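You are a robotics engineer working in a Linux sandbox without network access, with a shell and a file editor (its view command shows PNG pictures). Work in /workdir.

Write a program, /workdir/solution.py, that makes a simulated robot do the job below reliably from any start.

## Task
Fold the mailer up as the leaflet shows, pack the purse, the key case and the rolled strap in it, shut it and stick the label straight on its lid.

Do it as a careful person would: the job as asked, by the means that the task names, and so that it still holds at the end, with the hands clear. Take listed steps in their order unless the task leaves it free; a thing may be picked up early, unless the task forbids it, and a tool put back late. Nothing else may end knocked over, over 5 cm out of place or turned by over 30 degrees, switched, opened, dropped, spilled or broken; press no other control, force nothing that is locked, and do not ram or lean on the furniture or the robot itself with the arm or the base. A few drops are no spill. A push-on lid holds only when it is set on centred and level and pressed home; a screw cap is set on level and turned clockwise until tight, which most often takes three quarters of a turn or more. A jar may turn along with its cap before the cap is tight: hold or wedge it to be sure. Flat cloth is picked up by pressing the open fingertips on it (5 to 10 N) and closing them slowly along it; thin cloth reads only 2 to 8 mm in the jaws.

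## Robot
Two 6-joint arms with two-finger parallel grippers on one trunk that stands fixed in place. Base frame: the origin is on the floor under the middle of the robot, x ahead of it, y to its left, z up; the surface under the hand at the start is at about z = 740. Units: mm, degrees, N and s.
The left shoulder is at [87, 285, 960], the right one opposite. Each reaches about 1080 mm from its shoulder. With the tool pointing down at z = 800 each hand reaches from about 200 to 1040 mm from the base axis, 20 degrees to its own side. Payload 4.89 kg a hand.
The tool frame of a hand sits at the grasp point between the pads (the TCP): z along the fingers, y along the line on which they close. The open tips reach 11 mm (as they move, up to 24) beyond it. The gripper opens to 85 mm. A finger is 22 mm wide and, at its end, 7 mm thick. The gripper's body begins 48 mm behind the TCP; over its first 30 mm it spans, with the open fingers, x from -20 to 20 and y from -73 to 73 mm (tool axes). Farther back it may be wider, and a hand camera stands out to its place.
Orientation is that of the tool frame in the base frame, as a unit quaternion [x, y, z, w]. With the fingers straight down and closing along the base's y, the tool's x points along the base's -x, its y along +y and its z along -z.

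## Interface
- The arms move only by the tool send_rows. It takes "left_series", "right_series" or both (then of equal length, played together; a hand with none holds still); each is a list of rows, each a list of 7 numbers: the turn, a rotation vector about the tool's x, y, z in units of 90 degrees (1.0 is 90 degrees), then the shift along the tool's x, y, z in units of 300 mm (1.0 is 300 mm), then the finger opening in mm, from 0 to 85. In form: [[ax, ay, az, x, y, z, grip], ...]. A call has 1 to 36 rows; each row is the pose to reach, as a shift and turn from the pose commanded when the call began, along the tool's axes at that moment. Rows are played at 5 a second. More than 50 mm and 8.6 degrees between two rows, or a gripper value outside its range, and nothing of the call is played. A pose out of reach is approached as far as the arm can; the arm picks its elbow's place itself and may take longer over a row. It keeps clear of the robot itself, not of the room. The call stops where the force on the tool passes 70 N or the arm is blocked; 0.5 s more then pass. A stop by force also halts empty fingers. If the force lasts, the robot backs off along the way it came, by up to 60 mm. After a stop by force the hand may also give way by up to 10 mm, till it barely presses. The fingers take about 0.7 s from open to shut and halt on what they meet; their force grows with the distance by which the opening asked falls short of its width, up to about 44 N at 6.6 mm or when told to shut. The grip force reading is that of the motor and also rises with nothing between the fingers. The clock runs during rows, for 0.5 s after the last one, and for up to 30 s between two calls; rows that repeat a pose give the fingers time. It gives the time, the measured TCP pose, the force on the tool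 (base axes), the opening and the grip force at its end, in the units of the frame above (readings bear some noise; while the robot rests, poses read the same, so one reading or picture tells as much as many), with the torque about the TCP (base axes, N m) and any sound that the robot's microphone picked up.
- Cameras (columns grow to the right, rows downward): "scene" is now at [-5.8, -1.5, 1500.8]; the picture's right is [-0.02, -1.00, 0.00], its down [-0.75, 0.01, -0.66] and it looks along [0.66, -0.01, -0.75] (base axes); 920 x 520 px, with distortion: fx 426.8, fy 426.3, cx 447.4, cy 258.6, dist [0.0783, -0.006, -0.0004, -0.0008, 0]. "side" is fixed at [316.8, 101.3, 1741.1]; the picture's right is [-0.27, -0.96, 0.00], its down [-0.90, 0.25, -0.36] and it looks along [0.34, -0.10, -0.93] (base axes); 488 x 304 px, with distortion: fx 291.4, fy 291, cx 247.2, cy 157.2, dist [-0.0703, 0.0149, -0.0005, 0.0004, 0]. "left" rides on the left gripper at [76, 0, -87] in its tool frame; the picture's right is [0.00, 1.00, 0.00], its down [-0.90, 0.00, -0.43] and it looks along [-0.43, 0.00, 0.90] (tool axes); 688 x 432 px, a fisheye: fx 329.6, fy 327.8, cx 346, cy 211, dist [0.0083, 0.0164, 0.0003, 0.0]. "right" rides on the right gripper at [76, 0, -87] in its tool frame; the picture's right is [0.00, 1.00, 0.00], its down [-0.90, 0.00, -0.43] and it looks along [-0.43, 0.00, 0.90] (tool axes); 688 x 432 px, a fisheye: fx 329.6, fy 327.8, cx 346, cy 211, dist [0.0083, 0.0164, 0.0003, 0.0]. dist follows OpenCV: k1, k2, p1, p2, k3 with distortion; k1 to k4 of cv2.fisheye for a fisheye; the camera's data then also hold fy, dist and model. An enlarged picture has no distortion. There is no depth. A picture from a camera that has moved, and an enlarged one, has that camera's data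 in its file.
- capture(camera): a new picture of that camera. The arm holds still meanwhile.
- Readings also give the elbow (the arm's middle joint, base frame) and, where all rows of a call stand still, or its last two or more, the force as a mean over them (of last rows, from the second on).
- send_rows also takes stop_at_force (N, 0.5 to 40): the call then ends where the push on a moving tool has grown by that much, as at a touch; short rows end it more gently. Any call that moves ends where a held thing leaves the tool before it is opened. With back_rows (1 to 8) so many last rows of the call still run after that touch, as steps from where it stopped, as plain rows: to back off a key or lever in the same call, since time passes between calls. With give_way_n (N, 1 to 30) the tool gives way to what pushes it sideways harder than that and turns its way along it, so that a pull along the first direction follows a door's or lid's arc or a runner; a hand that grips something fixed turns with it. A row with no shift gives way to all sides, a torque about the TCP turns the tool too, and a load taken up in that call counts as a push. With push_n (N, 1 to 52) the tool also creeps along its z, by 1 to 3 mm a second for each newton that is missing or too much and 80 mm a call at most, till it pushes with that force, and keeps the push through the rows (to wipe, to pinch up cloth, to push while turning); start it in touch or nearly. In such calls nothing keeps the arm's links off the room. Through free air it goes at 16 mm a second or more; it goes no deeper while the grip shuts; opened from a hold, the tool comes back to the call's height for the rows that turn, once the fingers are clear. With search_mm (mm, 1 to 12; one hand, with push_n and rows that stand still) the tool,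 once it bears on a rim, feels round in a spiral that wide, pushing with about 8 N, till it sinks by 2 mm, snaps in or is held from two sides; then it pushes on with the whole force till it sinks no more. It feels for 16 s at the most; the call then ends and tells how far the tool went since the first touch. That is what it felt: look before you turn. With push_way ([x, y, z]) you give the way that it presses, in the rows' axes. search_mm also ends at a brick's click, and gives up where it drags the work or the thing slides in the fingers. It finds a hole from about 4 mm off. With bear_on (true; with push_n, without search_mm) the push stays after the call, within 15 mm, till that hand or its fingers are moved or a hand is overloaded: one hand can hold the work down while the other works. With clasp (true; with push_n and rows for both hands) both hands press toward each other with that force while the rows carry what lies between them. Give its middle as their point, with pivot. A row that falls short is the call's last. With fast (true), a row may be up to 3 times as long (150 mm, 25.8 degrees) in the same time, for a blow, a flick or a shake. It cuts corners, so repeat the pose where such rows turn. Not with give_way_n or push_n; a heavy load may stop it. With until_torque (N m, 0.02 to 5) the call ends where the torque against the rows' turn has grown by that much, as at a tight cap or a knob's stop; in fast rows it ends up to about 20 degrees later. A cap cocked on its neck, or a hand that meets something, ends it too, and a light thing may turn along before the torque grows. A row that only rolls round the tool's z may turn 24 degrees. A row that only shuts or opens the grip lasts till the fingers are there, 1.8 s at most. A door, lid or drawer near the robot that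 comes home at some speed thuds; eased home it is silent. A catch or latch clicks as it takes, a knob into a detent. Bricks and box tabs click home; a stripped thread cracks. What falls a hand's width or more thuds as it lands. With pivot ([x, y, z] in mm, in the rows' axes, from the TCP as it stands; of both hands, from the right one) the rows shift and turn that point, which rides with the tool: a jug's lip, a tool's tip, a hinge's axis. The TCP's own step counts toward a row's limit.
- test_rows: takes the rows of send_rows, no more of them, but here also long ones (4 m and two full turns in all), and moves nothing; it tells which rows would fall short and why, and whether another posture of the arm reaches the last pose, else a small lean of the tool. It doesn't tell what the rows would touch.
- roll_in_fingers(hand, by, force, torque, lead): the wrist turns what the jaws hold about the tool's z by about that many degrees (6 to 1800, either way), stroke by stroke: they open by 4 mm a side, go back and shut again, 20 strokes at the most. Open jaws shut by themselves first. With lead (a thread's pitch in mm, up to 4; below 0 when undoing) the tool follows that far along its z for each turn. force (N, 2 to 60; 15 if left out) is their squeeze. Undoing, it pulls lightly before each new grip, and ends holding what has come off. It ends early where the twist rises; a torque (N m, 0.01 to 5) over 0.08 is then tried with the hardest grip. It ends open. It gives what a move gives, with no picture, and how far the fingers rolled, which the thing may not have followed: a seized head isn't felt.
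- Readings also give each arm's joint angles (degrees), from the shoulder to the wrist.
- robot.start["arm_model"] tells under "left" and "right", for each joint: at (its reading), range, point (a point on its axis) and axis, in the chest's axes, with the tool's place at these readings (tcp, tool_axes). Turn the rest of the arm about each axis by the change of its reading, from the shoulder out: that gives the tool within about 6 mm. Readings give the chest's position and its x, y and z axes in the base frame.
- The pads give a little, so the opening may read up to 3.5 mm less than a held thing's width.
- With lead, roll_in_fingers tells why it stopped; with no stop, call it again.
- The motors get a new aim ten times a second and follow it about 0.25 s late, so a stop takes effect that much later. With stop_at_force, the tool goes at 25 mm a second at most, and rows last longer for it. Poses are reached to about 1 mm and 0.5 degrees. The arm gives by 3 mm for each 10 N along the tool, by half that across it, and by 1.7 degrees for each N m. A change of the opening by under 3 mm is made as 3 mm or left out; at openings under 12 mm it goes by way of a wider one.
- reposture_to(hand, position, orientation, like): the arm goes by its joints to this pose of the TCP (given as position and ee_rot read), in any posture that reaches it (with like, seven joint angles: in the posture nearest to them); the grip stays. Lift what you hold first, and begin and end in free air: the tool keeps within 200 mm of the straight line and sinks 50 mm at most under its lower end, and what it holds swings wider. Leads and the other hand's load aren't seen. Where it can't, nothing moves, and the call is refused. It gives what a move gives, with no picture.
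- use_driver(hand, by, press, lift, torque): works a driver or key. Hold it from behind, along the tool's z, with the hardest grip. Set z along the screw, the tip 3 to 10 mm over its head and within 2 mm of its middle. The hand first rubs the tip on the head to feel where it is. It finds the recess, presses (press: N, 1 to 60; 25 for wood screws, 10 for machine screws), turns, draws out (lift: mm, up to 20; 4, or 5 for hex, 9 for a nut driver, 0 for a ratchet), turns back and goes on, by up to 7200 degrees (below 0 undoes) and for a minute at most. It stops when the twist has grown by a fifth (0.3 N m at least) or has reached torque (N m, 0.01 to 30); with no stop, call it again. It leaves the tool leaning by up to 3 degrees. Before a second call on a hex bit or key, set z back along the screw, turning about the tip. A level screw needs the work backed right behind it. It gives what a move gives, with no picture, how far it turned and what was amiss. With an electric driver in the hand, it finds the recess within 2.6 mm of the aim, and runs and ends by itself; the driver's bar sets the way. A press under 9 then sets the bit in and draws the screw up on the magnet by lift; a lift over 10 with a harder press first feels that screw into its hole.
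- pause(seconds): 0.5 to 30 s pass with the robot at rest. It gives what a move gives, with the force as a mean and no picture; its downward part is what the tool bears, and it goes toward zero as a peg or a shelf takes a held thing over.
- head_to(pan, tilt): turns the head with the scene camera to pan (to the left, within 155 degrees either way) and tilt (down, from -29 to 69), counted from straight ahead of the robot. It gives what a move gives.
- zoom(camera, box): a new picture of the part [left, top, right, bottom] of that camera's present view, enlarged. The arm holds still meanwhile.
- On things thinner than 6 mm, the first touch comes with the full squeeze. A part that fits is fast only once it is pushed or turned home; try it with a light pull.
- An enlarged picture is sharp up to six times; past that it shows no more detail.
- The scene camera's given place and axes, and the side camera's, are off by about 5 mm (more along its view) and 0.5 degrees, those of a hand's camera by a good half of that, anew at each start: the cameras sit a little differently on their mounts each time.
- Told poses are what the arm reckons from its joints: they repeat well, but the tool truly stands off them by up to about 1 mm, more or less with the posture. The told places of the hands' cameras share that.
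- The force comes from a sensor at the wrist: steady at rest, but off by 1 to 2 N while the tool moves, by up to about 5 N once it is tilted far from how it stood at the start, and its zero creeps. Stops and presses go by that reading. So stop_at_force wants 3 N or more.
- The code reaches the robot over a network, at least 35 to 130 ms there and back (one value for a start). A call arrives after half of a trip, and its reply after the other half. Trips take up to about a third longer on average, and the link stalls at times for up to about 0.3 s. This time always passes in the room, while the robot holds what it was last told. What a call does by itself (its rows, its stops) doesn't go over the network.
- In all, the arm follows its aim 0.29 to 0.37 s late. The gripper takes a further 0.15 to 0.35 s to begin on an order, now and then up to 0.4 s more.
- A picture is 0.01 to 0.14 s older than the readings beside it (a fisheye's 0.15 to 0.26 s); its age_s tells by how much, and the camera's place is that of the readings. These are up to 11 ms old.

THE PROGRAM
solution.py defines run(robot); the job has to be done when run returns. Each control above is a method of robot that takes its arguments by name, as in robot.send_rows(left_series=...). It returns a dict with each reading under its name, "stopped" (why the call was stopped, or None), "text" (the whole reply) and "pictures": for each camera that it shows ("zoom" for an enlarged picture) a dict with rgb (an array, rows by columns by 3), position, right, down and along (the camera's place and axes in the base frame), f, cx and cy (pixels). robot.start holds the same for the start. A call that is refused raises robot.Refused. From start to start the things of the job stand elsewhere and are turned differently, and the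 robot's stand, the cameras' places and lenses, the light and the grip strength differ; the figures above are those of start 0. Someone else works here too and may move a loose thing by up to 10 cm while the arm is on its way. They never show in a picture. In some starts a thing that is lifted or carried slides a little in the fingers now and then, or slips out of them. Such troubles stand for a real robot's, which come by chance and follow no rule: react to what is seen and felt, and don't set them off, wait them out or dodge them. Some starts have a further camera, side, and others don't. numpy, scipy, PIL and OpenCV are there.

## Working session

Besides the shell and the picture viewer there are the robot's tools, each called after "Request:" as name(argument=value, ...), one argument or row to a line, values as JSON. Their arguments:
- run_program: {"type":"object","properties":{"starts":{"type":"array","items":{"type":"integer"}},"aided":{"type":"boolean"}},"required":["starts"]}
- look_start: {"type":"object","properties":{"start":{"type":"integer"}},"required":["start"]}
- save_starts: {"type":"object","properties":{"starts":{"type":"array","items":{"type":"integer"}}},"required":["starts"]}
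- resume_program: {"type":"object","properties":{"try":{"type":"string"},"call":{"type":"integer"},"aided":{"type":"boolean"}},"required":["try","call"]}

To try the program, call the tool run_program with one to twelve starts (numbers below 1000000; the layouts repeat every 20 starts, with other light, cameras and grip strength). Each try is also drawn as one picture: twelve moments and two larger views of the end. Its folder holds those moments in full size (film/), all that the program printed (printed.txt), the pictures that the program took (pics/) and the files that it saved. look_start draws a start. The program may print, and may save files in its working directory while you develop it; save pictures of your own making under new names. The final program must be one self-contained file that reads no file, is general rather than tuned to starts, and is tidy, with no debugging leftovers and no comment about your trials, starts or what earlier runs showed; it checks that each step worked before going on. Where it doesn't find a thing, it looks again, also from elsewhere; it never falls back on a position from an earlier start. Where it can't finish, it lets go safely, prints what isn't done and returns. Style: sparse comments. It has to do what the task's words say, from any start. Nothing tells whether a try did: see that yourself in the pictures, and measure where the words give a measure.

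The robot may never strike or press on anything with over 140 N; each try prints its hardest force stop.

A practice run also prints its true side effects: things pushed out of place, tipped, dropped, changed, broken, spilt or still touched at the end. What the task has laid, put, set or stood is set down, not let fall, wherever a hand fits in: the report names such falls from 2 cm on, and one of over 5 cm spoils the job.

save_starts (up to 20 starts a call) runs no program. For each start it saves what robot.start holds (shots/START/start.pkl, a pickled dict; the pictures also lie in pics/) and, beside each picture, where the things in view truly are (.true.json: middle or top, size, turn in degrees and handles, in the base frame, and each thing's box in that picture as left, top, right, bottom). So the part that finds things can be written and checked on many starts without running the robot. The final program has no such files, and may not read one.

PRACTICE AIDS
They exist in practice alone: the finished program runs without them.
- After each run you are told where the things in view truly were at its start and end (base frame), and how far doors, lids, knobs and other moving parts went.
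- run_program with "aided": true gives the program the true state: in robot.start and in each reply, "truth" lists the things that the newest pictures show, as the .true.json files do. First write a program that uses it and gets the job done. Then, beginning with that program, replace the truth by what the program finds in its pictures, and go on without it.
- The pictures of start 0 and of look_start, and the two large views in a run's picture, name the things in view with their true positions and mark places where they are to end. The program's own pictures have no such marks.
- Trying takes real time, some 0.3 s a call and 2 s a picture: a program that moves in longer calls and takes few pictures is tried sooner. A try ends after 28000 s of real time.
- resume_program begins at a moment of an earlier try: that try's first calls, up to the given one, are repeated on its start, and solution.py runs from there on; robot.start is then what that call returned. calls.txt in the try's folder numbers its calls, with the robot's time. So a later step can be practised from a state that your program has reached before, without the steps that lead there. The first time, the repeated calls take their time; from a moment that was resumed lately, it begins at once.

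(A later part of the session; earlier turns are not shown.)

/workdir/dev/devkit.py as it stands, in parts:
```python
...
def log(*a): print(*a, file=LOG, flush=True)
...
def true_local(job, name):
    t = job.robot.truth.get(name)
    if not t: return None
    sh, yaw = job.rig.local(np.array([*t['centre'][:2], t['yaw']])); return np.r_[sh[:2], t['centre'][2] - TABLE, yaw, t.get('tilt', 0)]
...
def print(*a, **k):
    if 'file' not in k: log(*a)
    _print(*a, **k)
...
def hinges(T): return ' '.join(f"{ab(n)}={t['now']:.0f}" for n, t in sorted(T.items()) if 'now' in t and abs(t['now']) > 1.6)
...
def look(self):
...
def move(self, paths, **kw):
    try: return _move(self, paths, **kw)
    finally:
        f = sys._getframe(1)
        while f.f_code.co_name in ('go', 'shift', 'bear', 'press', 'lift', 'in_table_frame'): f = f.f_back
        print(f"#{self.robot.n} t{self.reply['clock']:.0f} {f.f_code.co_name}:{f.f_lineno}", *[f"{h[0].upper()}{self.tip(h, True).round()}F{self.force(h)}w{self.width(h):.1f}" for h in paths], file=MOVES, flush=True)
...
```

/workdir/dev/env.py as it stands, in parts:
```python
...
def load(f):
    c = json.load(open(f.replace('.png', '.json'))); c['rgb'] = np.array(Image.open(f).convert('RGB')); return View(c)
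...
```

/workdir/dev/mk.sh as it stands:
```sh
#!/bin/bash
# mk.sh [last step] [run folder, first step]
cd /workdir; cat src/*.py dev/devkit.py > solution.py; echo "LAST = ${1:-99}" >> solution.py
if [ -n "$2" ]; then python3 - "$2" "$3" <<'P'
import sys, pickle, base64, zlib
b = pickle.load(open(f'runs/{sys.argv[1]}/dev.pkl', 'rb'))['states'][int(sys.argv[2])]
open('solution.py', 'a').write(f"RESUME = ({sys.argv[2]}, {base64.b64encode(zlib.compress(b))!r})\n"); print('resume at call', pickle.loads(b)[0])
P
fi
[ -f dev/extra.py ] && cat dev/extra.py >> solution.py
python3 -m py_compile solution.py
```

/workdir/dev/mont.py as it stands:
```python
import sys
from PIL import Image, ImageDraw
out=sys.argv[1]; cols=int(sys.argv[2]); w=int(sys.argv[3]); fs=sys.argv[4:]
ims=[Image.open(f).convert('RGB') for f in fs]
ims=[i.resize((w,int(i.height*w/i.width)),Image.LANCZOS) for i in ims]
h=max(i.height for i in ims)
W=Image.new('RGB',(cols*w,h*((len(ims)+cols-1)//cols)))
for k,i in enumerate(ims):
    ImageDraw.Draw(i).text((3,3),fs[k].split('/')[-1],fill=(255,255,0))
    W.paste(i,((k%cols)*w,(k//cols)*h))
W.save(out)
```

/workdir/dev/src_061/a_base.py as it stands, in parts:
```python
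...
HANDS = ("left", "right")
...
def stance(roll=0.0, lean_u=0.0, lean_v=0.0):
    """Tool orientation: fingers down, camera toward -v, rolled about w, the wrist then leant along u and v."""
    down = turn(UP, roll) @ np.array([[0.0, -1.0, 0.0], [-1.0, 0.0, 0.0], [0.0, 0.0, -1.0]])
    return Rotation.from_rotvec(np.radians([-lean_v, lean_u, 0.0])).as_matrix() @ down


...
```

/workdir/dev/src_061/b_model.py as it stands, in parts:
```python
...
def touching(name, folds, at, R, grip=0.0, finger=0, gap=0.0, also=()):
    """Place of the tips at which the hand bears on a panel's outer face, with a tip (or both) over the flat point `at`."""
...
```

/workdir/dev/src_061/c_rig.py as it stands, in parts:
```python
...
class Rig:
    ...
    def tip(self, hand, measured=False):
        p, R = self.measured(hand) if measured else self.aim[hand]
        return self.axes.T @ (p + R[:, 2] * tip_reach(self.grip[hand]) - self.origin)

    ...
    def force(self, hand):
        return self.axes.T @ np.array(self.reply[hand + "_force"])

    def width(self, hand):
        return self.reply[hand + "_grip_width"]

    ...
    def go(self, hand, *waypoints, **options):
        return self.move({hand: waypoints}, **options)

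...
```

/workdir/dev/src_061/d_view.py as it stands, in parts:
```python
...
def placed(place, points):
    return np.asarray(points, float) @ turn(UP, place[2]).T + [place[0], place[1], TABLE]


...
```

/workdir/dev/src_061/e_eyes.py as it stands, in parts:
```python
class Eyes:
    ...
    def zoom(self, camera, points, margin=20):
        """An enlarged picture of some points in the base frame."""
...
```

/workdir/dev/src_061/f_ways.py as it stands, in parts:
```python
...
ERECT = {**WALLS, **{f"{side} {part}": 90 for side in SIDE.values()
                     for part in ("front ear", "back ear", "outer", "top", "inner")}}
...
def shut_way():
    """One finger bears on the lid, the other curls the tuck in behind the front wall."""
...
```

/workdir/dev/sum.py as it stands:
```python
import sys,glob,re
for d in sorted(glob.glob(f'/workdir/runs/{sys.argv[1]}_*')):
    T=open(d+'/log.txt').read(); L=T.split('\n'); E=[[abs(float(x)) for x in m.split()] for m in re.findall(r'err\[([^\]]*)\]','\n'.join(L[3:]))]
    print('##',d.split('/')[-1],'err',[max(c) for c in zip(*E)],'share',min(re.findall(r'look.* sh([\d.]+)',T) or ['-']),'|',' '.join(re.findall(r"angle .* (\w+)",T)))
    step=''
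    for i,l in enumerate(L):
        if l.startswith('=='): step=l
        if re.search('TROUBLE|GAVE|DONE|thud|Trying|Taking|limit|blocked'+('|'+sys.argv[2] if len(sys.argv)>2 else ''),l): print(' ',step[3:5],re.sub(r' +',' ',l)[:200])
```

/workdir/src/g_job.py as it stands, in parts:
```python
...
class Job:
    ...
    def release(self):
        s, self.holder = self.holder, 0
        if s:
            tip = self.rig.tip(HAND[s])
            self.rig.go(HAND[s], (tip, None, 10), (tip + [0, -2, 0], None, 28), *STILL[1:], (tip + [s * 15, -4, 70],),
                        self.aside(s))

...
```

Request:
run_program(
  starts=[1002,2003,3004,4005],
  aided=true,
)

```text
start 1002: the program ran to its end; ended at 118 s after 69 calls; force stops 0; side effects: none; picture: runs/063_start1002/film.png
truly, at the start (base frame, mm): mailer middle [637.0, -108.0, 741.0], turned -124.0 degrees; purse middle [776.0, 301.0, 758.0], turned 106.0 degrees; mailer inside top [641.0, -111.0, 743.0], turned -124.0 degrees; key case middle [693.0, 287.0, 758.0], turned 95.0 degrees; rolled strap middle [609.0, 272.0, 759.0], turned -80.0 degrees; label middle [649.0, -373.0, 815.0], turned -119.0 degrees; order board middle [693.0, 287.0, 744.0], turned 100.0 degrees; mailer right back ear middle [640.0, -247.0, 741.0], turned to 0.0 degrees (shut 90.0, open 0.0); mailer right wall top middle [552.0, -234.0, 741.0], turned to 0.0 degrees (shut 90.0, open 0.0); mailer right outer wall middle [569.0, -209.0, 741.0], turned to -0.0 degrees (shut 90.0, open 0.0); mailer right inner wall middle [535.0, -259.0, 741.0], turned to 0.0 degrees (shut 90.0, open 0.0); label feeder middle [702.0, -402.0, 777.0], turned -119.0 degrees; mailer right lid wing middle [714.0, -284.0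, 741.0], turned to 0.0 degrees (shut 90.0, open 0.0); mailer back wall middle [705.0, -154.0, 741.0], turned to -0.0 degrees (shut 90.0, open 0.0); mailer right front ear middle [507.0, -157.0, 741.0], turned to -0.0 degrees (shut 90.0, open 0.0); mailer lid middle [771.0, -199.0, 741.0], turned to -0.0 degrees (shut 90.0, open 0.0)
truly, at the end (base frame, mm): mailer middle [637.0, -108.0, 741.0], turned -124.0 degrees; purse middle [776.0, 301.0, 758.0], turned 106.0 degrees; mailer inside top [641.0, -111.0, 743.0], turned -124.0 degrees; key case middle [693.0, 287.0, 758.0], turned 95.0 degrees; rolled strap middle [609.0, 272.0, 759.0], turned -80.0 degrees; label middle [649.0, -373.0, 815.0], turned -119.0 degrees; label feeder middle [702.0, -402.0, 777.0], turned -119.0 degrees; mailer right inner wall middle [535.0, -259.0, 741.0], turned to 0.0 degrees (shut 90.0, open 0.0); mailer right wall top middle [552.0, -234.0, 741.0], turned to 0.0 degrees (shut 90.0, open 0.0); order board middle [693.0, 287.0, 744.0], turned 100.0 degrees; mailer right back ear middle [640.0, -247.0, 741.0], turned to 0.0 degrees (shut 90.0, open 0.0); mailer right outer wall middle [569.0, -209.0, 741.0], turned to -0.0 degrees (shut 90.0, open 0.0); mailer right lid wing middle [714.0, -284.0, 741.0], turned to 0.0 degrees (shut 90.0, open 0.0); mailer right front ear middle [507.0, -157.0, 741.0], turned to -0.0 degrees (shut 90.0, open 0.0); flannel middle [846.0, 495.0, 761.0], its own corners [[867.0, 484.0, 741.0], [771.0, 517.0, 741.0], [902.0, 422.0, 769.0], [976.0, 438.0, 745.0]], 25% lying open
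truly, parts that move: mailer right back ear turns from 90 (shut) to 0 (open) degrees: 0 at the start, 0 to 0 on the way, 0 at the end; mailer right wall top turns from 90 (shut) to 0 (open) degrees: 0 at the start, 0 to 0 on the way, 0 at the end; mailer right outer wall turns from 90 (shut) to 0 (open) degrees: -0 at the start, -0 to -0 on the way, -0 at the end; mailer right inner wall turns from 90 (shut) to 0 (open) degrees: 0 at the start, 0 to 0 on the way, 0 at the end; mailer right lid wing turns from 90 (shut) to 0 (open) degrees: 0 at the start, 0 to 0 on the way, 0 at the end; mailer back wall turns from 90 (shut) to 0 (open) degrees: -0 at the start, -0 to -0 on the way, -0 at the end; mailer right front ear turns from 90 (shut) to 0 (open) degrees: -0 at the start, -0 to -0 on the way, -0 at the end; mailer lid turns from 90 (shut) to 0 (open) degrees: -0 at the start, -0 to -0 on the way, -0 at the end
Trying to survey the table: the cameras don't agree on the blank's place
Trying to survey the table: the cameras don't agree on the blank's place
Trying to survey the table: the cameras don't agree on the blank's place

start 2003: the program ran to its end; ended at 671 s after 294 calls; force stops 0; side effects: none; picture: runs/063_start2003/film.png
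truly, at the start (base frame, mm): mailer middle [564.0, -8.0, 741.0], turned -98.0 degrees; purse middle [680.0, 301.0, 758.0], turned 100.0 degrees; mailer inside top [567.0, -8.0, 743.0], turned -98.0 degrees; key case middle [595.0, 295.0, 758.0], turned 89.0 degrees; rolled strap middle [510.0, 288.0, 759.0], turned -86.0 degrees; label middle [642.0, -376.0, 815.0], turned -70.0 degrees; mailer right outer wall middle [547.0, -128.0, 741.0], turned to -0.0 degrees (shut 90.0, open 0.0); mailer right wall top middle [543.0, -158.0, 741.0], turned to 0.0 degrees (shut 90.0, open 0.0); mailer right inner wall middle [539.0, -188.0, 741.0], turned to 0.0 degrees (shut 90.0, open 0.0); mailer right front ear middle [469.0, -110.0, 741.0], turned to -0.0 degrees (shut 90.0, open 0.0); mailer right back ear middle [628.0, -131.0, 741.0], turned to 0.0 degrees (shut 90.0, open 0.0); order board middle [595.0, 295.0, 744.0], turned 94.0 degrees; mailer front wall middle [483.0, 3.0, 741.0], turned to 0.0 degrees (shut 90.0, open 0.0); mailer back wall middle [644.0, -19.0, 741.0], turned to -0.0 degrees (shut 90.0, open 0.0); mailer right lid wing middle [711.0, -130.0, 741.0], turned to 0.0 degrees (shut 90.0, open 0.0); mailer left inner wall middle [588.0, 173.0, 741.0], turned to 0.0 degrees (shut 90.0, open 0.0)
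truly, at the end (base frame, mm): mailer middle [520.0, -165.0, 741.0], turned -129.0 degrees; purse middle [536.0, -109.0, 752.0], turned 144.0 degrees; mailer inside top [523.0, -168.0, 743.0], turned -129.0 degrees; key case middle [550.0, -177.0, 752.0], turned 52.0 degrees; rolled strap middle [484.0, -184.0, 753.0], turned -116.0 degrees; label middle [518.0, -190.0, 827.0], turned -129.0 degrees; mailer right lid wing middle [468.0, -228.0, 812.0], turned to 93.1 degrees (shut 90.0, open 0.0); mailer right wall top middle [463.0, -236.0, 796.0], turned to 92.5 degrees (shut 90.0, open 0.0); label feeder middle [698.0, -355.0, 777.0], turned -70.0 degrees; mailer lid middle [528.0, -172.0, 827.0], turned to 53.3 degrees (shut 90.0, open 0.0); mailer right back ear middle [486.0, -254.0, 767.0], turned to 89.5 degrees (shut 90.0, open 0.0); order board middle [595.0, 295.0, 744.0], turned 94.0 degrees; mailer right outer wall middle [461.0, -238.0, 769.0], turned to 89.5 degrees (shut 90.0, open 0.0); mailer right inner wall middle [465.0, -233.0, 769.0], turned to 86.7 degrees (shut 90.0, open 0.0); mailer tuck flap middle [477.0, -131.0, 853.0], turned to 48.5 degrees (shut 90.0, open 0.0); mailer back wall middle [561.0, -199.0, 769.0], turned to 90.6 degrees (shut 90.0, open 0.0)
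truly, parts that move: mailer right outer wall turns from 90 (shut) to 0 (open) degrees: -0 at the start, -0 to 90.4 on the way, 89.5 at the end; mailer right wall top turns from 90 (shut) to 0 (open) degrees: 0 at the start, 0 to 94.7 on the way, 92.5 at the end; mailer right inner wall turns from 90 (shut) to 0 (open) degrees: 0 at the start, 0 to 112.3 on the way, 86.7 at the end; mailer right front ear turns from 90 (shut) to 0 (open) degrees: -0 at the start, -20.7 to 90 on the way, 89.5 at the end; mailer right back ear turns from 90 (shut) to 0 (open) degrees: 0 at the start, -33.7 to 90 on the way, 89.5 at the end; mailer front wall turns from 90 (shut) to 0 (open) degrees: 0 at the start, 0 to 143.7 on the way, 90.6 at the end; mailer back wall turns from 90 (shut) to 0 (open) degrees: -0 at the start, -0 to 149.5 on the way, 90.6 at the end; mailer right lid wing turns from 90 (shut) to 0 (open) degrees: 0 at the start, 0 to 161.3 on the way, 93.1 at the end
Trying to rub the label down: the label isn't flat and straight
Trying to rub the label down: the label isn't flat and straight
Trying to rub the label down: a pose was out of reach

start 3004: the program ran to its end; ended at 665 s after 295 calls; force stops 0; side effects: purse was let fall 4 cm into its place; picture: runs/063_start3004/film.png
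truly, at the start (base frame, mm): mailer middle [619.0, 61.0, 741.0], turned -128.0 degrees; purse middle [660.0, 383.0, 758.0], turned -84.0 degrees; mailer inside top [622.0, 58.0, 743.0], turned -128.0 degrees; key case middle [745.0, 384.0, 758.0], turned -95.0 degrees; rolled strap middle [830.0, 385.0, 759.0], turned 90.0 degrees; label middle [576.0, -242.0, 815.0], turned -90.0 degrees; mailer right outer wall middle [544.0, -35.0, 741.0], turned to -0.0 degrees (shut 90.0, open 0.0); mailer right wall top middle [525.0, -59.0, 741.0], turned to 0.0 degrees (shut 90.0, open 0.0); mailer right back ear middle [612.0, -78.0, 741.0], turned to 0.0 degrees (shut 90.0, open 0.0); mailer right inner wall middle [507.0, -83.0, 741.0], turned to 0.0 degrees (shut 90.0, open 0.0); mailer right front ear middle [486.0, 20.0, 741.0], turned to -0.0 degrees (shut 90.0, open 0.0); mailer back wall middle [683.0, 11.0, 741.0], turned to -0.0 degrees (shut 90.0, open 0.0); mailer right lid wing middle [684.0, -119.0, 741.0], turned to 0.0 degrees (shut 90.0, open 0.0); mailer front wall middle [554.0, 111.0, 741.0], turned to 0.0 degrees (shut 90.0, open 0.0); label feeder middle [636.0, -241.0, 777.0], turned -90.0 degrees; order board middle [745.0, 384.0, 744.0], turned -90.0 degrees
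truly, at the end (base frame, mm): mailer middle [501.0, 8.0, 741.0], turned -90.0 degrees; purse middle [482.0, 46.0, 752.0], turned 7.0 degrees; mailer inside top [505.0, 9.0, 743.0], turned -90.0 degrees; key case middle [535.0, 8.0, 752.0], turned -89.0 degrees; rolled strap middle [489.0, -26.0, 753.0], turned 91.0 degrees; label middle [502.0, -13.0, 796.0], turned -88.0 degrees; label feeder middle [636.0, -241.0, 777.0], turned -90.0 degrees; order board middle [745.0, 384.0, 744.0], turned -90.0 degrees; mailer left wall top middle [500.0, 99.0, 796.0], turned to 92.8 degrees (shut 90.0, open 0.0); mailer right wall top middle [502.0, -82.0, 796.0], turned to 93.2 degrees (shut 90.0, open 0.0); flannel middle [796.0, 595.0, 761.0], its own corners [[817.0, 584.0, 741.0], [721.0, 617.0, 741.0], [852.0, 522.0, 769.0], [926.0, 538.0, 745.0]], 25% lying open; mailer left outer wall middle [500.0, 102.0, 769.0], turned to 89.5 degrees (shut 90.0, open 0.0); mailer left back ear middle [530.0, 99.0, 767.0], turned to 89.5 degrees (shut 90.0, open 0.0); mailer left inner wall middle [500.0, 95.0, 769.0], turned to 86.4 degrees (shut 90.0, open 0.0); mailer left lid wing middle [501.0, 89.0, 774.0], turned to 94.0 degrees (shut 90.0, open 0.0); mailer left front ear middle [470.0, 98.0, 768.0], turned to 89.5 degrees (shut 90.0, open 0.0)
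truly, parts that move: mailer right outer wall turns from 90 (shut) to 0 (open) degrees: -0 at the start, -0 to 90.4 on the way, 89.5 at the end; mailer right wall top turns from 90 (shut) to 0 (open) degrees: 0 at the start, 0 to 94.8 on the way, 93.2 at the end; mailer right back ear turns from 90 (shut) to 0 (open) degrees: 0 at the start, -27.8 to 90 on the way, 89.5 at the end; mailer right inner wall turns from 90 (shut) to 0 (open) degrees: 0 at the start, 0 to 110.2 on the way, 86.1 at the end; mailer right front ear turns from 90 (shut) to 0 (open) degrees: -0 at the start, -24.9 to 90 on the way, 89.5 at the end; mailer back wall turns from 90 (shut) to 0 (open) degrees: -0 at the start, -0 to 148.1 on the way, 91 at the end; mailer right lid wing turns from 90 (shut) to 0 (open) degrees: 0 at the start, 0 to 163 on the way, 94.4 at the end; mailer front wall turns from 90 (shut) to 0 (open) degrees: 0 at the start, 0 to 145.2 on the way, 89.4 at the end
Trying to roll in the left side: the tabs haven't clicked home
Trying to pack the purse: the purse doesn't lie in the box

start 4005: the program ran to its end; ended at 609 s after 265 calls; force stops 0; side effects: none; picture: runs/063_start4005/film.png
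truly, at the start (base frame, mm): mailer middle [550.0, 15.0, 741.0], turned -70.0 degrees; purse middle [561.0, 341.0, 758.0], turned 11.0 degrees; mailer inside top [554.0, 16.0, 743.0], turned -70.0 degrees; key case middle [555.0, 426.0, 758.0], turned 0.0 degrees; rolled strap middle [548.0, 511.0, 759.0], turned -175.0 degrees; label middle [607.0, -271.0, 815.0], turned -106.0 degrees; order board middle [555.0, 426.0, 744.0], turned 5.0 degrees; mailer right outer wall middle [591.0, -99.0, 741.0], turned to -0.0 degrees (shut 90.0, open 0.0); mailer right front ear middle [513.0, -119.0, 741.0], turned to -0.0 degrees (shut 90.0, open 0.0); mailer right wall top middle [601.0, -128.0, 741.0], turned to 0.0 degrees (shut 90.0, open 0.0); mailer front wall middle [474.0, -13.0, 741.0], turned to 0.0 degrees (shut 90.0, open 0.0); mailer right back ear middle [664.0, -65.0, 741.0], turned to 0.0 degrees (shut 90.0, open 0.0); mailer back wall middle [627.0, 42.0, 741.0], turned to -0.0 degrees (shut 90.0, open 0.0); mailer right inner wall middle [612.0, -157.0, 741.0], turned to 0.0 degrees (shut 90.0, open 0.0); mailer right lid wing middle [737.0, -26.0, 741.0], turned to 0.0 degrees (shut 90.0, open 0.0); mailer left outer wall middle [509.0, 128.0, 741.0], turned to -0.0 degrees (shut 90.0, open 0.0)
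truly, at the end (base frame, mm): mailer middle [505.0, 4.0, 741.0], turned -89.0 degrees; purse middle [491.0, 42.0, 752.0], turned 1.0 degrees; mailer inside top [509.0, 4.0, 743.0], turned -89.0 degrees; key case middle [538.0, 5.0, 752.0], turned -89.0 degrees; rolled strap middle [491.0, -30.0, 753.0], turned -175.0 degrees; label middle [506.0, -15.0, 796.0], turned -89.0 degrees; order board middle [555.0, 426.0, 744.0], turned 5.0 degrees; label feeder middle [664.0, -287.0, 777.0], turned -106.0 degrees; mailer left wall top middle [504.0, 95.0, 796.0], turned to 93.4 degrees (shut 90.0, open 0.0); mailer right wall top middle [507.0, -86.0, 796.0], turned to 91.5 degrees (shut 90.0, open 0.0); flannel middle [796.0, 595.0, 761.0], its own corners [[817.0, 584.0, 741.0], [721.0, 617.0, 741.0], [852.0, 522.0, 769.0], [926.0, 538.0, 745.0]], 25% lying open; mailer left outer wall middle [504.0, 98.0, 769.0], turned to 89.5 degrees (shut 90.0, open 0.0); mailer left back ear middle [534.0, 95.0, 767.0], turned to 89.5 degrees (shut 90.0, open 0.0)
truly, parts that move: mailer right outer wall turns from 90 (shut) to 0 (open) degrees: -0 at the start, -0 to 90.4 on the way, 89.5 at the end; mailer right front ear turns from 90 (shut) to 0 (open) degrees: -0 at the start, -20.2 to 90 on the way, 89.5 at the end; mailer right wall top turns from 90 (shut) to 0 (open) degrees: 0 at the start, 0 to 93 on the way, 91.5 at the end; mailer front wall turns from 90 (shut) to 0 (open) degrees: 0 at the start, 0 to 143.5 on the way, 89.4 at the end; mailer right back ear turns from 90 (shut) to 0 (open) degrees: 0 at the start, -37.1 to 90 on the way, 89.5 at the end; mailer back wall turns from 90 (shut) to 0 (open) degrees: -0 at the start, -0 to 150.3 on the way, 91 at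 the end; mailer right inner wall turns from 90 (shut) to 0 (open) degrees: 0 at the start, 0 to 110.1 on the way, 87.7 at the end; mailer right lid wing turns from 90 (shut) to 0 (open) degrees: 0 at the start, 0 to 162.8 on the way, 94.1 at the end
```

```bash
cd /workdir && python3 dev/sum.py 063 'label#'; echo; cut -c1-200 runs/063_start2003/log.txt | sed -n '/== 17/,$p' | head -40; echo; cut -c1-200 runs/063_start3004/log.txt | sed -n '/== 11/,/== 15/p'
```

```text
## 063_start1002 err [3.5, 0.2, 0.2] share 0.73 | 
  0  Trying to survey the table: the cameras don't agree on the blank's place
  0  Trying to survey the table: the cameras don't agree on the blank's place
  0  Trying to survey the table: the cameras don't agree on the blank's place
  0  GAVE UP
## 063_start2003 err [1.6, 3.1, 179.7] share 0.46 | 86 84 86 82 86 42 94 96 92
  21  label#218 left [0.1 3. ] -0.5 sh0.57 true [21.4 4.1 77. -0. 31. ]
  21  label#220 left [-0.6 0.4] 0.1 sh0.65 true [20.1 2.2 77. 1. 31. ]
  22  label#253 scene [-8.7 28.1] -13.1 sh0.16 true [20.6 11.6 87. 0.3 36. ]
  22 Trying to rub the label down: the label isn't flat and straight
  22  label#283 scene [-9.5 25.1] -6.3 sh0.18 true [21. 12. 87. 0.7 36. ]
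  22 Trying to rub the label down: the label isn't flat and straight
  22 Trying to rub the label down: a pose was out of reach
  22 GAVE UP
## 063_start3004 err [1.6, 1.7, 0.7] share 0.51 | 86 84 86 84 86 44 96 96 90
  12 Trying to roll in the left side: the tabs haven't clicked home
  14 Trying to pack the purse: the purse doesn't lie in the box
  21  label#262 left [-1.1 2.1] -0.3 sh0.90 true [20. 4.9 79. -0.4 33. ]
  21  label#264 left [-0.1 0.5] -0.3 sh0.90 true [21. 2.9 79. -0.4 33. ]
  22  label#295 scene [0.8 0.5] 1.5 sh1.00 true [21.3 -0.3 56. 1.7 3. ]
  22 DONE 664.1
## 063_start4005 err [0.9, 1.8, 1.1] share 0.49 | 86 84 84 82 86 42 96 96 90
  21  label#234 left [ 1.4 -0.1] 0.2 sh0.90 true [20.5 2.7 80. -0.5 32. ]
  22  label#265 scene [-0.5 0.7] 0.5 sh1.00 true [19.3 -0.2 56. -0.1 3. ]
  22 DONE 608.0

== 17 fold the tuck flap call 173 t401
  look#175 hold [506.    6.5 -89.7] err[0.5 2.  0.3] sh0.81 b~90  | fw=90 lbe=90 lfe=90 liw=86 low=90 lwt=93
  look#177 fold_tuck [507.9   6.9 -89.7] err[0.1 1.9 0.3] sh0.67 b~90  | bw=89 fw=90 lbe=90 lfe=90 liw=86 low=90 lwt=93 rfe=90 riw=86
  look#181 expect [508.5   6.3 -89.8] err[0.7 1.5 0.2] sh0.68 b~90 t~44  | bw=89 fw=90 lbe=90 lfe=90 liw=86 low=90 lwt=93 rfe=90 riw=86
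  angle tuck 42
== 18 fold the right wing call 181 t426
  look#182 fold_wing [508.5   6.4 -89.8] err[0.6 1.5 0.2] sh0.69 b~90 t~44  | bw=89 fw=90 lbe=90 lfe=90 liw=86 low=90 lwt=93 rfe=90 riw=86
  look#186 expect [508.3   5.9 -89.9] err[1.1 1.3 0.1] sh0.64 b~86 t~48  | bw=89 fw=90 lbe=90 lfe=90 liw=86 low=90 lwt=93 rfe=90 riw=86
  angle right wing 94
== 19 fold the left wing call 186 t442
  look#189 hold [508.3   6.9 -89.6] err[0.1 1.3 0.4] sh0.69 b~86 t~48  | lfe=90 liw=86 low=90 lwt=93 rfe=90 riw=86 rlw=94 row=90 rwt=93
  look#191 fold_wing [507.7   7.9 -89.5] err[-0.9  1.7  0.5] sh0.65 b~86 t~47  | bw=89 fw=90 lfe=90 rbe=90 rfe=90 riw=86 rlw=94 row=90 rwt=93
  look#195 expect [507.1   7.5 -89.6] err[-0.5  1.1  0.4] sh0.63 b~86 t~48  | bw=89 fw=90 lfe=90 rbe=90 rfe=90 riw=86 rlw=94 row=90 rwt=93
  angle left wing 96
== 20 shut the lid call 195 t470
  look#197 shut [509.6   7.1 -88. ] err[ 0.9  1.5 -0. ] sh0.73 b~86 t~48  | lfe=90 liw=86 llw=95 low=90 lwt=93 rfe=90 riw=86 rlw=94 row=90 rwt=93
  look#205 expect [ 518.8 -119.3 -119. ] err[-0.6  1.7  0. ] sh0.83 l~133  | bw=91 fw=91 lid=53 rbe=90 rfe=90 riw=86 rlw=93 row=90 rwt=93 tf=45
  angle front 92
== 21 lay the label on the lid call 205 t509
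  look#208 lay_label [ 518.8 -119.3 -119. ] err[-0.6  1.7  0. ] sh0.83 l~132  | lid=53 rbe=90 rfe=90 riw=86 rlw=93 row=90 rwt=93 tf=45
  label#218 left [0.1 3. ] -0.5 sh0.57 true [21.4  4.1 77.  -0.  31. ]
  label#220 left [-0.6  0.4] 0.1 sh0.65 true [20.1  2.2 77.   1.  31. ]
== 22 rub the label down call 228 t549
    #231 > stopped in row 3 (left hand): the held thing left the tool; the commanded pose is now the 
  look#252 smooth_label [ 498.3  -87.3 -120.3] err[-0.9  2.2 -0.3] sh0.83 l~141  | lid=53 rbe=90 rfe=90 riw=86 rlw=93 row=90 rwt=93
  label#253 scene [-8.7 28.1] -13.1 sh0.16 true [20.6 11.6 87.   0.3 36. ]
Trying to rub the label down: the label isn't flat and straight
  look#260 find_all [ 498.4  -87.3 -120.4] err[-0.9  2.3 -0.4] sh0.84 l~141  | lid=53 rbe=90 rfe=90 riw=86 rlw=93 row=90 rwt=93
  look#282 smooth_label [ 503.1  -95.9 -124.7] err[-1.3  1.6  0.3] sh0.82 l~129  | lid=53 rbe=90 rfe=90 riw=87 rlw=93 row=90 rwt=93
  label#283 scene [-9.5 25.1] -6.3 sh0.18 true [21.  12.  87.   0.7 36. ]
Trying to rub the label down: the label isn't flat and straight
  look#290 find_all [504.4 -96.4  55.3] err[   1.6   -3.1 -179.7] sh0.53 l~129  | lid=53 rbe=90 rfe=90 riw=87 rlw=93 row=90 rwt=93
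    #291 > left hand out of reach, approached as far as the arm can: row 18 (row 18: joint 6 at its end (1 is at the shoulder); short by 18.0 mm and 5.0 degrees)
Trying to rub the label down: a pose was out of reach
GAVE UP

== 11 roll in the right side call 104 t269
    #107 > stopped in row 7 (right hand): the held thing left the tool; the commanded pose is now the
    #109 > heard: click, click
  look#114 roll_in [463.2  11.9 -90. ] err[0.1 1.2 0. ] sh0.57 b~88 l~38  | bw=88 fw=90 lbe=86 lfe=85 low=37 rfe=90
== 12 roll in the left side call 114 t298
  look#117 hold [463.2  12.1 -90.2] err[-0.1  1.2 -0.2] sh0.84 b~89 l~38  | lfe=85 low=37 rfe=90 riw=86 row=90 rwt=94
Trying to roll in the left side: the tabs haven't clicked home
  look#132 find_all [463.8  12.3 -90.4] err[-0.3  0.8 -0.4] sh0.69 b~89 l~45  | lbe=90 low=90 lwt=77 rwt=94
  look#139 hold [463.8  12.2 -90.4] err[-0.2  0.8 -0.4] sh0.67 b~89 l~49  | bw=88 fw=90 rbe=89 rfe=90 riw=86 row=90 rwt=94
    #142 > heard: click, click
    #144 > stopped in row 10 (left hand): the held thing left the tool; the commanded pose is now the
  look#150 roll_in [464.4  13.2 -91. ] err[-1.2  1.4 -0. ] sh0.63 b~90  | bw=90 fw=90 lfe=90 rbe=90 rfe=90 riw=86 row=90 rwt=93
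== 13 move the box back from the edge call 150 t378
  look#152 carry [505.    7.6 -89.7] err[-0.6  1.1 -0.7] sh0.67 b~90  | bw=90 fw=90 lfe=90 rbe=90 rfe=90 riw=86 row=90 rwt=93
  look#158 find_all [505.1   7.4 -89.6] err[-0.4  1.1 -0.6] sh0.80 b~90  | lbe=90 low=90 lwt=93 rwt=93
== 14 pack the purse call 163 t390
  sight#166 purse rest9 [-375.7  158.3    5.7] sh0.96 true [-374.4  157.8   18.     5.6    0. ] from [-375.4  161.8]
  sight#171 purse rest84 [-219.     7.3  -86. ] sh0.60 true [-218.5    7.6   92.    94.6    0. ] from [-215.  -25.]
    #173 > stopped in row 1 (left hand): the force on the tool changed by as much as was asked; the c
  sight#175 purse rest3 [-37.7 -20.9 -83.9] sh0.59 true [-36.8 -20.8  12.   97.6   0. ] from [-38. -14.]
  look#177 pack [504.9   8.1 -89.7] err[-0.1  0.9  0.3] sh0.81 b~90  | bw=90 fw=91 lbe=90 lfe=90 liw=86 low=90 lwt=93
Trying to pack the purse: the purse doesn't lie in the box
  look#185 find_all [504.9   8.2 -89.6] err[-0.2  0.9  0.4] sh0.81 b~90  | lbe=90 low=90 lwt=93 rwt=93
== 15 pack the key case call 190 t424
```

```bash
cd /workdir && python3 dev/mont.py pics/m.png 3 480 $(ls runs/063_start1002/pics/*zoom.png | sed -n 2,6p) runs/063_start1002/pics/000_scene.png && head -8 runs/063_start1002/log.txt | cut -c1-200
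```

```text
== 0 survey the table call 0 t0
  look#7 find_all [ 638.7 -105.  -123.8] err[-3.5 -0.2  0.2] sh0.73  | 
Trying to survey the table: the cameras don't agree on the blank's place
  look#30 find_all [ 638.8 -105.  -123.8] err[-3.5 -0.2  0.2] sh0.73  | 
Trying to survey the table: the cameras don't agree on the blank's place
  look#53 find_all [ 638.7 -105.  -123.8] err[-3.5 -0.2  0.2] sh0.73  | 
Trying to survey the table: the cameras don't agree on the blank's place
GAVE UP
```

View /workdir/pics/m.png

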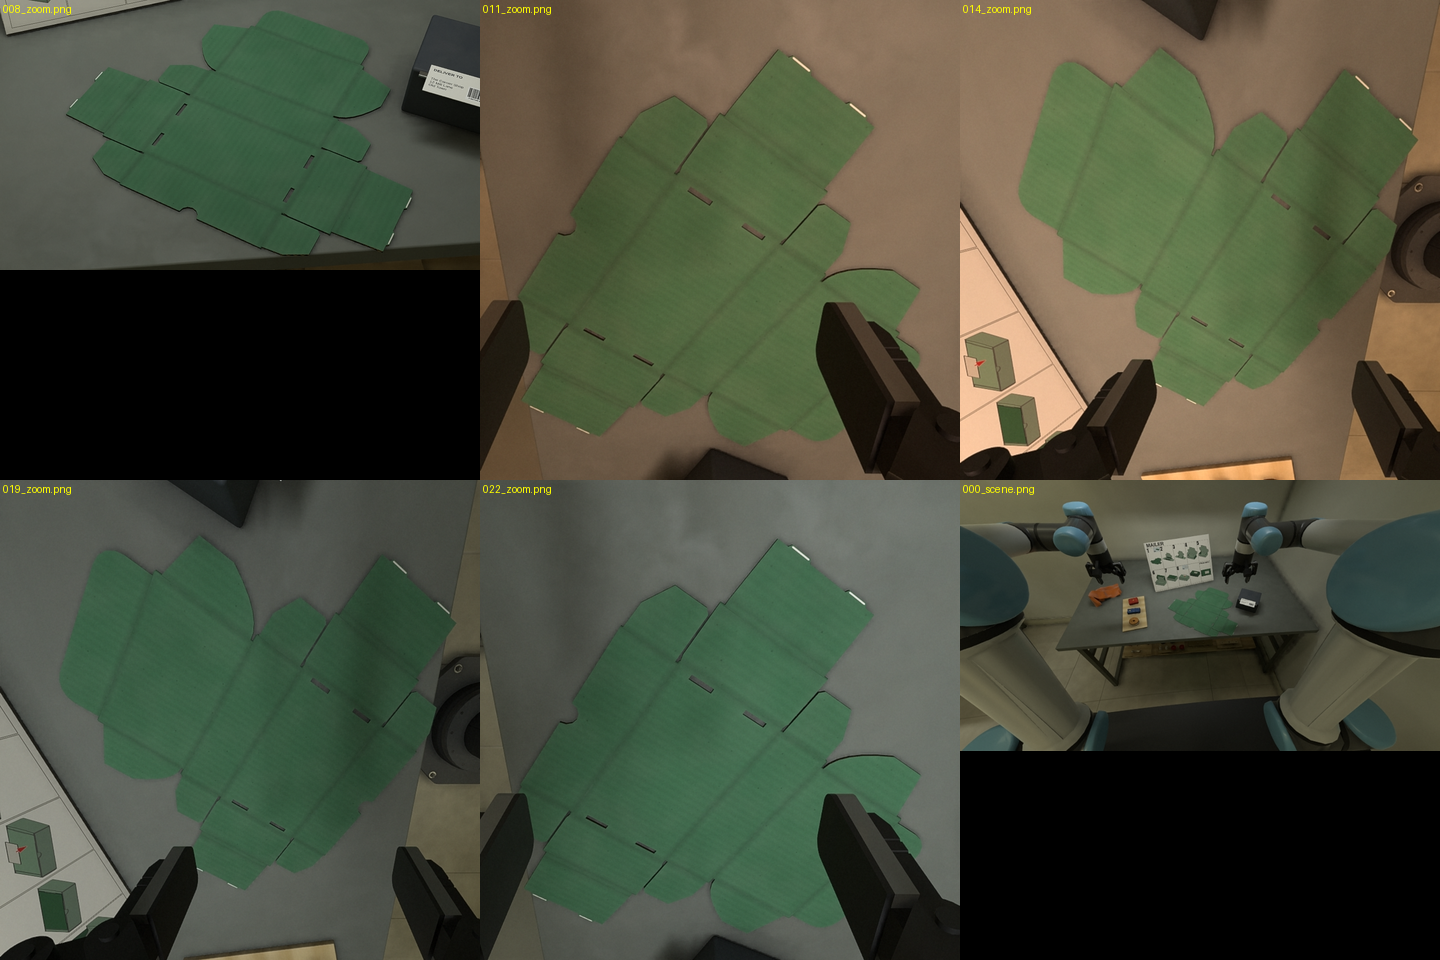

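```bash
cd /workdir && grep -A9 "^#196 " runs/063_start2003/moves.txt | cut -c1-150; ls runs/063_start2003/film; echo; grep -A9 "^#115 " runs/063_start3004/moves.txt | cut -c1-150; echo; grep -A14 "^#140 " runs/063_start3004/moves.txt | cut -c1-150; echo;  grep -A10 "^#164 " runs/063_start3004/moves.txt | cut -c1-150; grep -A8 "^#194 " runs/061_start8/moves.txt | cut -c1-150
cat > dev/pic.py <<'E'
"""pic.py run call call ... -> montage of the pictures taken at those calls"""
import sys,glob,pickle,subprocess
d=glob.glob(f'/workdir/runs/{sys.argv[1]}')[0]; D=pickle.load(open(d+'/dev.pkl','rb'))
pics=sorted(f for f in glob.glob(d+'/pics/*.png') if '/000_' not in f); by={t[0]:f for t,f in zip(D['truths'],pics)}
print(*[by[int(n)] for n in sys.argv[2:]])
E
python3 dev/mont.py pics/m.png 3 500 $(python3 dev/pic.py 063_start2003 197 205) $(python3 dev/pic.py 063_start3004 132 166 171 175)
```

```text
#196 t476 release:880 R[200. -81. 129.]F[-0.  -0.1  0.5]w0.0
#198 t482 shut:1127 R[  1.  72. 201.]F[ 0.6 -0.   0. ]w40.0 L[-0. 60. 38.]F[-1.4  0.9  0.1]w0.0
#199 t488 shut:1130 R[  0. -27.  78.]F[ 1.8  1.3 19.5]w44.8
#200 t491 shut:1131 R[  1. -42.  67.]F[1.2 0.7 2.6]w65.2
#201 t494 shut:1132 R[  1. -52.  43.]F[ 3.6 -3.2 20.3]w68.0
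#203 t509 shut:1135 R[200. -82. 128.]F[0.3 0.2 0.3]w0.0 L[-200.  -80.  130.]F[ 0.5  0.1 -0.3]w0.0
#206 t512 park:759 L[-236. -241.  240.]F[ 0.2  0.3 -0.8]w0.0 R[107. -36. 239.]F[ 0.4  0.5 -0.1]w0.0
#207 t514 park:760 L[-420.  539.  310.]F[ 0.3 -0.4  0. ]w0.0 R[421. 540. 309.]F[ 0.4 -0.1  0.6]w0.0
#211 t518 take_label:1152 R[  0. -20. 158.]F[ 0.5 -1.1  1.6]w30.5
#213 t522 take_label:1161 R[  1. -11.  71.]F[ 0.1 -1.4  1.6]w30.5
00_0s.png
01_31s.png
02_48s.png
03_86s.png
04_140s.png
05_241s.png
06_329s.png
07_393s.png
08_462s.png
09_515s.png
10_604s.png
11_671s.png

#115 t300 hold:888 R[200. -81. 130.]F[-0.3 -0.1  0.3]w0.0
#116 t305 release:880 L[-201.  -79.  128.]F[ 0.4 -0.3 -0.3]w0.0
#118 t311 hold:892 R[ 46. -55.  21.]F[ 0.2 -0.7  0.7]w2.8
#119 t316 roll_in:998 L[-79.  -4.  56.]F[-0.3 -0.5  2.2]w55.7
#120 t320 roll_in:999 L[-89.  -1.  27.]F[ 8.3 -4.4 16.4]w26.0
#121 t322 roll_in:1001 L[-89.  -2.  32.]F[ 1.9  0.1 -2.9]w12.9
#122 t325 roll_in:1003 L[-89.  -1.   9.]F[-2.8  1.3 13.3]w10.9
#123 t327 roll_in:1004 L[-90.  -3.  81.]F[-0.1  0.6 -0.7]w24.4
#124 t329 withdraw:1266 R[ 47. -55.  21.]F[ 0.  -0.3  0.5]w24.1
#125 t330 withdraw:1267 L[-91.  -3. 152.]F[-0.4  0.1 -0.6]w24.4 R[ 64. -55.  88.]F[0.2 0.  0.5]w24.1

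#140 t350 hold:892 R[ 45. -54.  22.]F[-0.8 -0.6  0.3]w2.8
#141 t356 roll_in:998 L[-80.  -5.  56.]F[-0.9 -0.1  0. ]w55.2
#142 t359 roll_in:999 L[-95.  -3.  20.]F[ 0.5 -0.1 -0.1]w18.5
#143 t362 roll_in:1001 L[-91.  -3.  33.]F[-0.7  0.3  1. ]w9.5
#145 t366 roll_in:1003 L[-90.  -2.   7.]F[-1.7  0.6  8.3]w9.2
#146 t368 roll_in:1004 L[-91.  -3.  82.]F[-0.1  0.1 -0.9]w24.1
#147 t370 roll_in:1006 L[-86.   0.  62.]F[-0.3 -0.1  0.3]w0.0
#148 t376 roll_in:1007 L[-85.   0.  57.]F[-1.1 -4.  20.7]w0.0
#149 t378 roll_in:1008 L[-200.  -81.  128.]F[-0.3  0.4 -0.8]w0.0
#151 t381 carry:905 L[-193.  -46.  128.]F[-0.5 -0.  -0.7]w0.0 R[ 51. -13.  22.]F[-0.2 -1.1  0.2]w2.8
#153 t387 release:880 R[200. -81. 129.]F[-0.3 -0.7  0.6]w0.0
#154 t388 park:759 L[-200.  -83.  239.]F[-0.3  0.2 -0.8]w0.0 R[200. -81. 239.]F[-0.8 -0.5 -0.5]w0.0
#155 t390 park:760 L[-421.  538.  309.]F[-0.4  0.  -1.2]w0.0 R[420. 539. 308.]F[-0.2 -0.7  0.6]w0.0
#164 t397 pack:1074 L[-216.  -27.  144.]F[-0.4  0.2 -0.1]w0.0
#165 t400 grasp:1052 L[-378.  160.   99.]F[-0.7 -0.1 -0.3]w74.8

#164 t397 pack:1074 L[-216.  -27.  144.]F[-0.4  0.2 -0.1]w0.0
#165 t400 grasp:1052 L[-378.  160.   99.]F[-0.7 -0.1 -0.3]w74.8
#167 t401 grasp:1057 L[-378.  156.   39.]F[-0.4 -0.1 -0.1]w74.8
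#168 t403 grasp:1058 L[-378.  157.   14.]F[-0.2  0.1  0.2]w74.8
#169 t405 grasp:1059 L[-378.  156.   15.]F[-0.1 -0.1 -0.6]w48.4
#170 t409 bring:1064 L[-217.  -26.   89.]F[-0.3 -0.1 -0.9]w48.4
#172 t411 bring:1064 L[-32. -47.  51.]F[ 0.6 -1.3  3.1]w48.4
#173 t412 pack:1085 L[-32. -47.  51.]F[ 0.6 -0.1  0.2]w48.4
#174 t415 pack:1086 L[-26. -46. 110.]F[-0.4  0.1 -0.2]w85.1
#176 t417 pack:1089 L[-216.  -25.  105.]F[ 0.2 -0.2 -0.5]w85.1
#178 t420 withdraw:1267 L[-215.  -26.  175.]F[-0.7  0.5 -0.8]w85.1 R[428.  31. 378.]F[ 0.1 -0.5  0.3]w0.0
#194 t482 release:881 R[200. -80. 127.]F[ 0.6  0.8 -1.1]w0.0
#196 t488 shut:1107 R[  2.  74. 201.]F[-0.4  0.  -0.8]w39.5 L[-0. 60. 37.]F[ 0.6 -0.8 -0.9]w0.0
#197 t494 shut:1110 R[  0. -28.  70.]F[ 1.4 -6.3  0.1]w40.9
#198 t496 shut:1111 R[ -0. -39.  67.]F[ 1.6  0.2 -1.8]w64.7
#199 t498 shut:1112 R[ -1. -49.  39.]F[2.8 0.5 4.3]w65.5
#201 t513 shut:1115 R[200. -80. 128.]F[ 0.6 -0.2 -0.9]w0.0 L[-200.  -80.  131.]F[0.1 0.1 0.3]w0.0
#203 t516 park:758 L[-201.  -75.  240.]F[ 0.2 -0.3 -0.9]w0.0 R[199. -77. 237.]F[ 0.3 -0.  -1.8]w0.0
#204 t518 park:759 L[-420.  540.  311.]F[ 0.7 -0.3 -0.4]w0.0 R[421. 539. 307.]F[ 0.7  1.  -0.9]w0.0
#208 t522 take_label:1132 R[  2. -22. 155.]F[ 1.9  0.5 -2.9]w30.5
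```

View /workdir/pics/m.png

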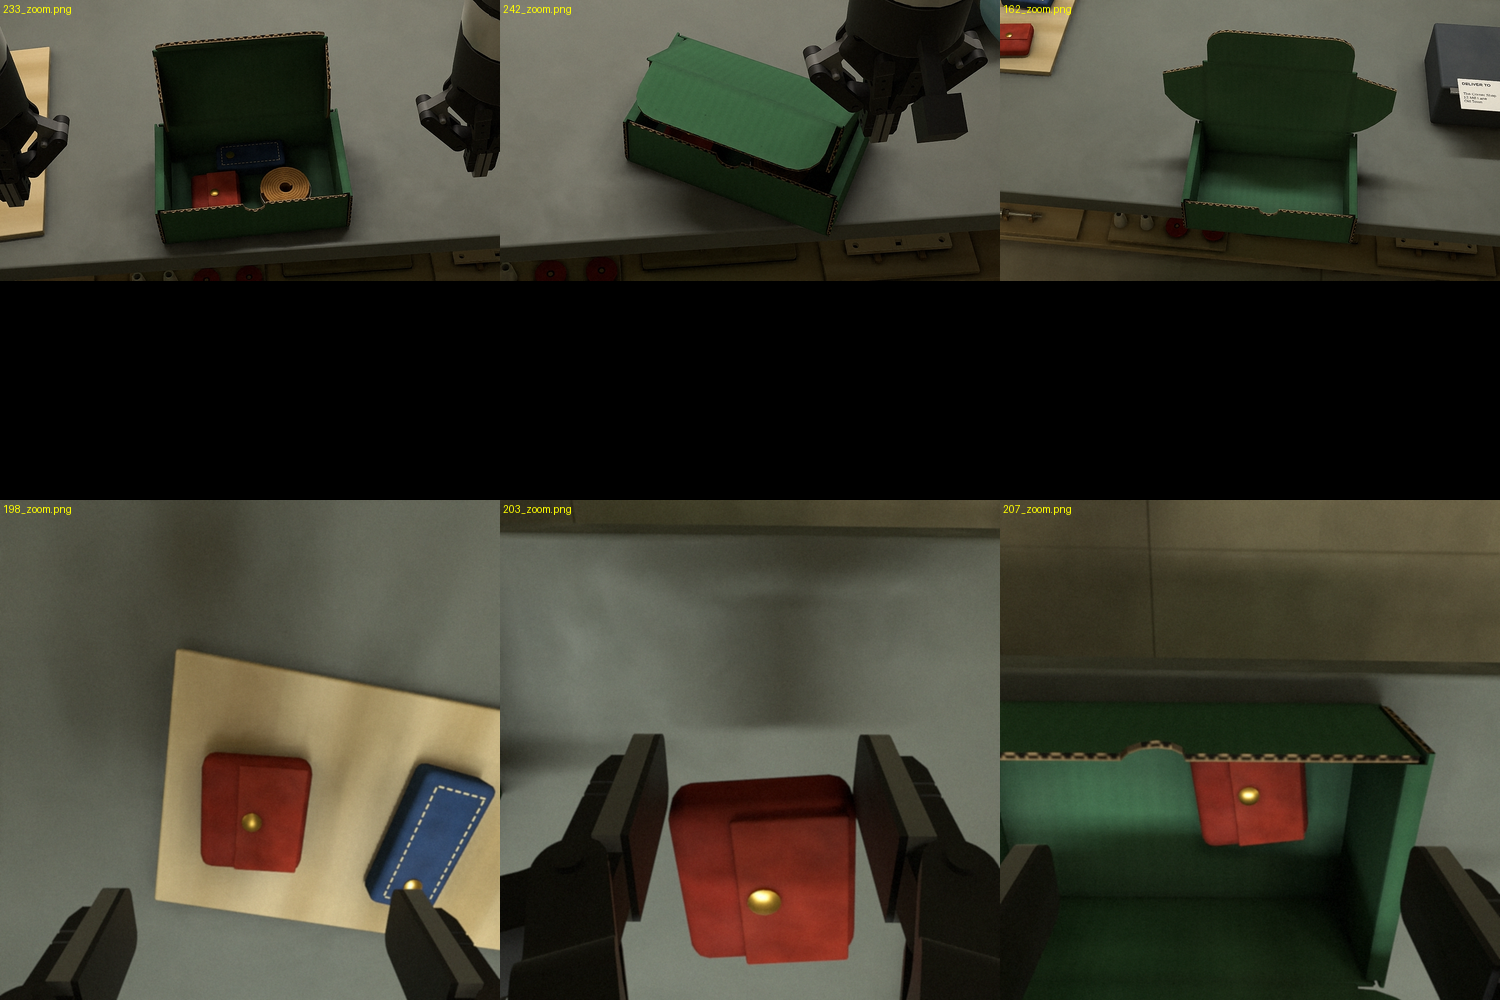

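```bash
cd /workdir && cat > dev/extra.py <<'E'
def peek(job, tag, cams=('scene',)):
    rig = job.rig; T = {}
    for c in cams:
        job.eyes.zoom(c, placed(rig.place, [[0, 0, 60]]), 110); T.update(job.robot.truth)
    job.robot.truth = T
    log(tag, 'box', true_local(job, 'mailer'), *[f"{h[0].upper()}{rig.tip(h, True)}F{rig.force(h)}w{rig.width(h):.1f}" for h in HANDS], hinges({k: v for k, v in T.items() if any(x in k for x in ('lid', 'tuck', 'back wall', 'front wall'))}))
def shut(self):
    rig, way = self.rig, shut_way()
    self.release(); self.look()
    R = stance(-90, -32, 38)
    stop = touching("back", ERECT, (0, 90), R)
    rig.move({"right": [([60, -40, 240], stance(90, 0, 10), 40), (way[0][0] + [0, 8, 25], way[0][1])],
              "left": [([-190, 20, 130], None, 0), ([-170, 120, 110], R), (stop + [-25, 22, 15],), (stop + [0, 5, 0],), (stop + [0, -4, 0],)]})
    peek(self, 'start', ('scene', 'right'))
    for a, b in ((0, 5), (5, 9), (9, 11), (11, 12), (12, 13), (13, 14), (14, 15), (15, 16)):
        rig.go("right", *way[a:b], step=10); peek(self, f'lid{(b-2)*5} aim{way[b-1][0]}', ('scene', 'right'))
Job.shut = shut
E
dev/mk.sh 20 063_start2003 20
```

```text
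resume at call 195
```

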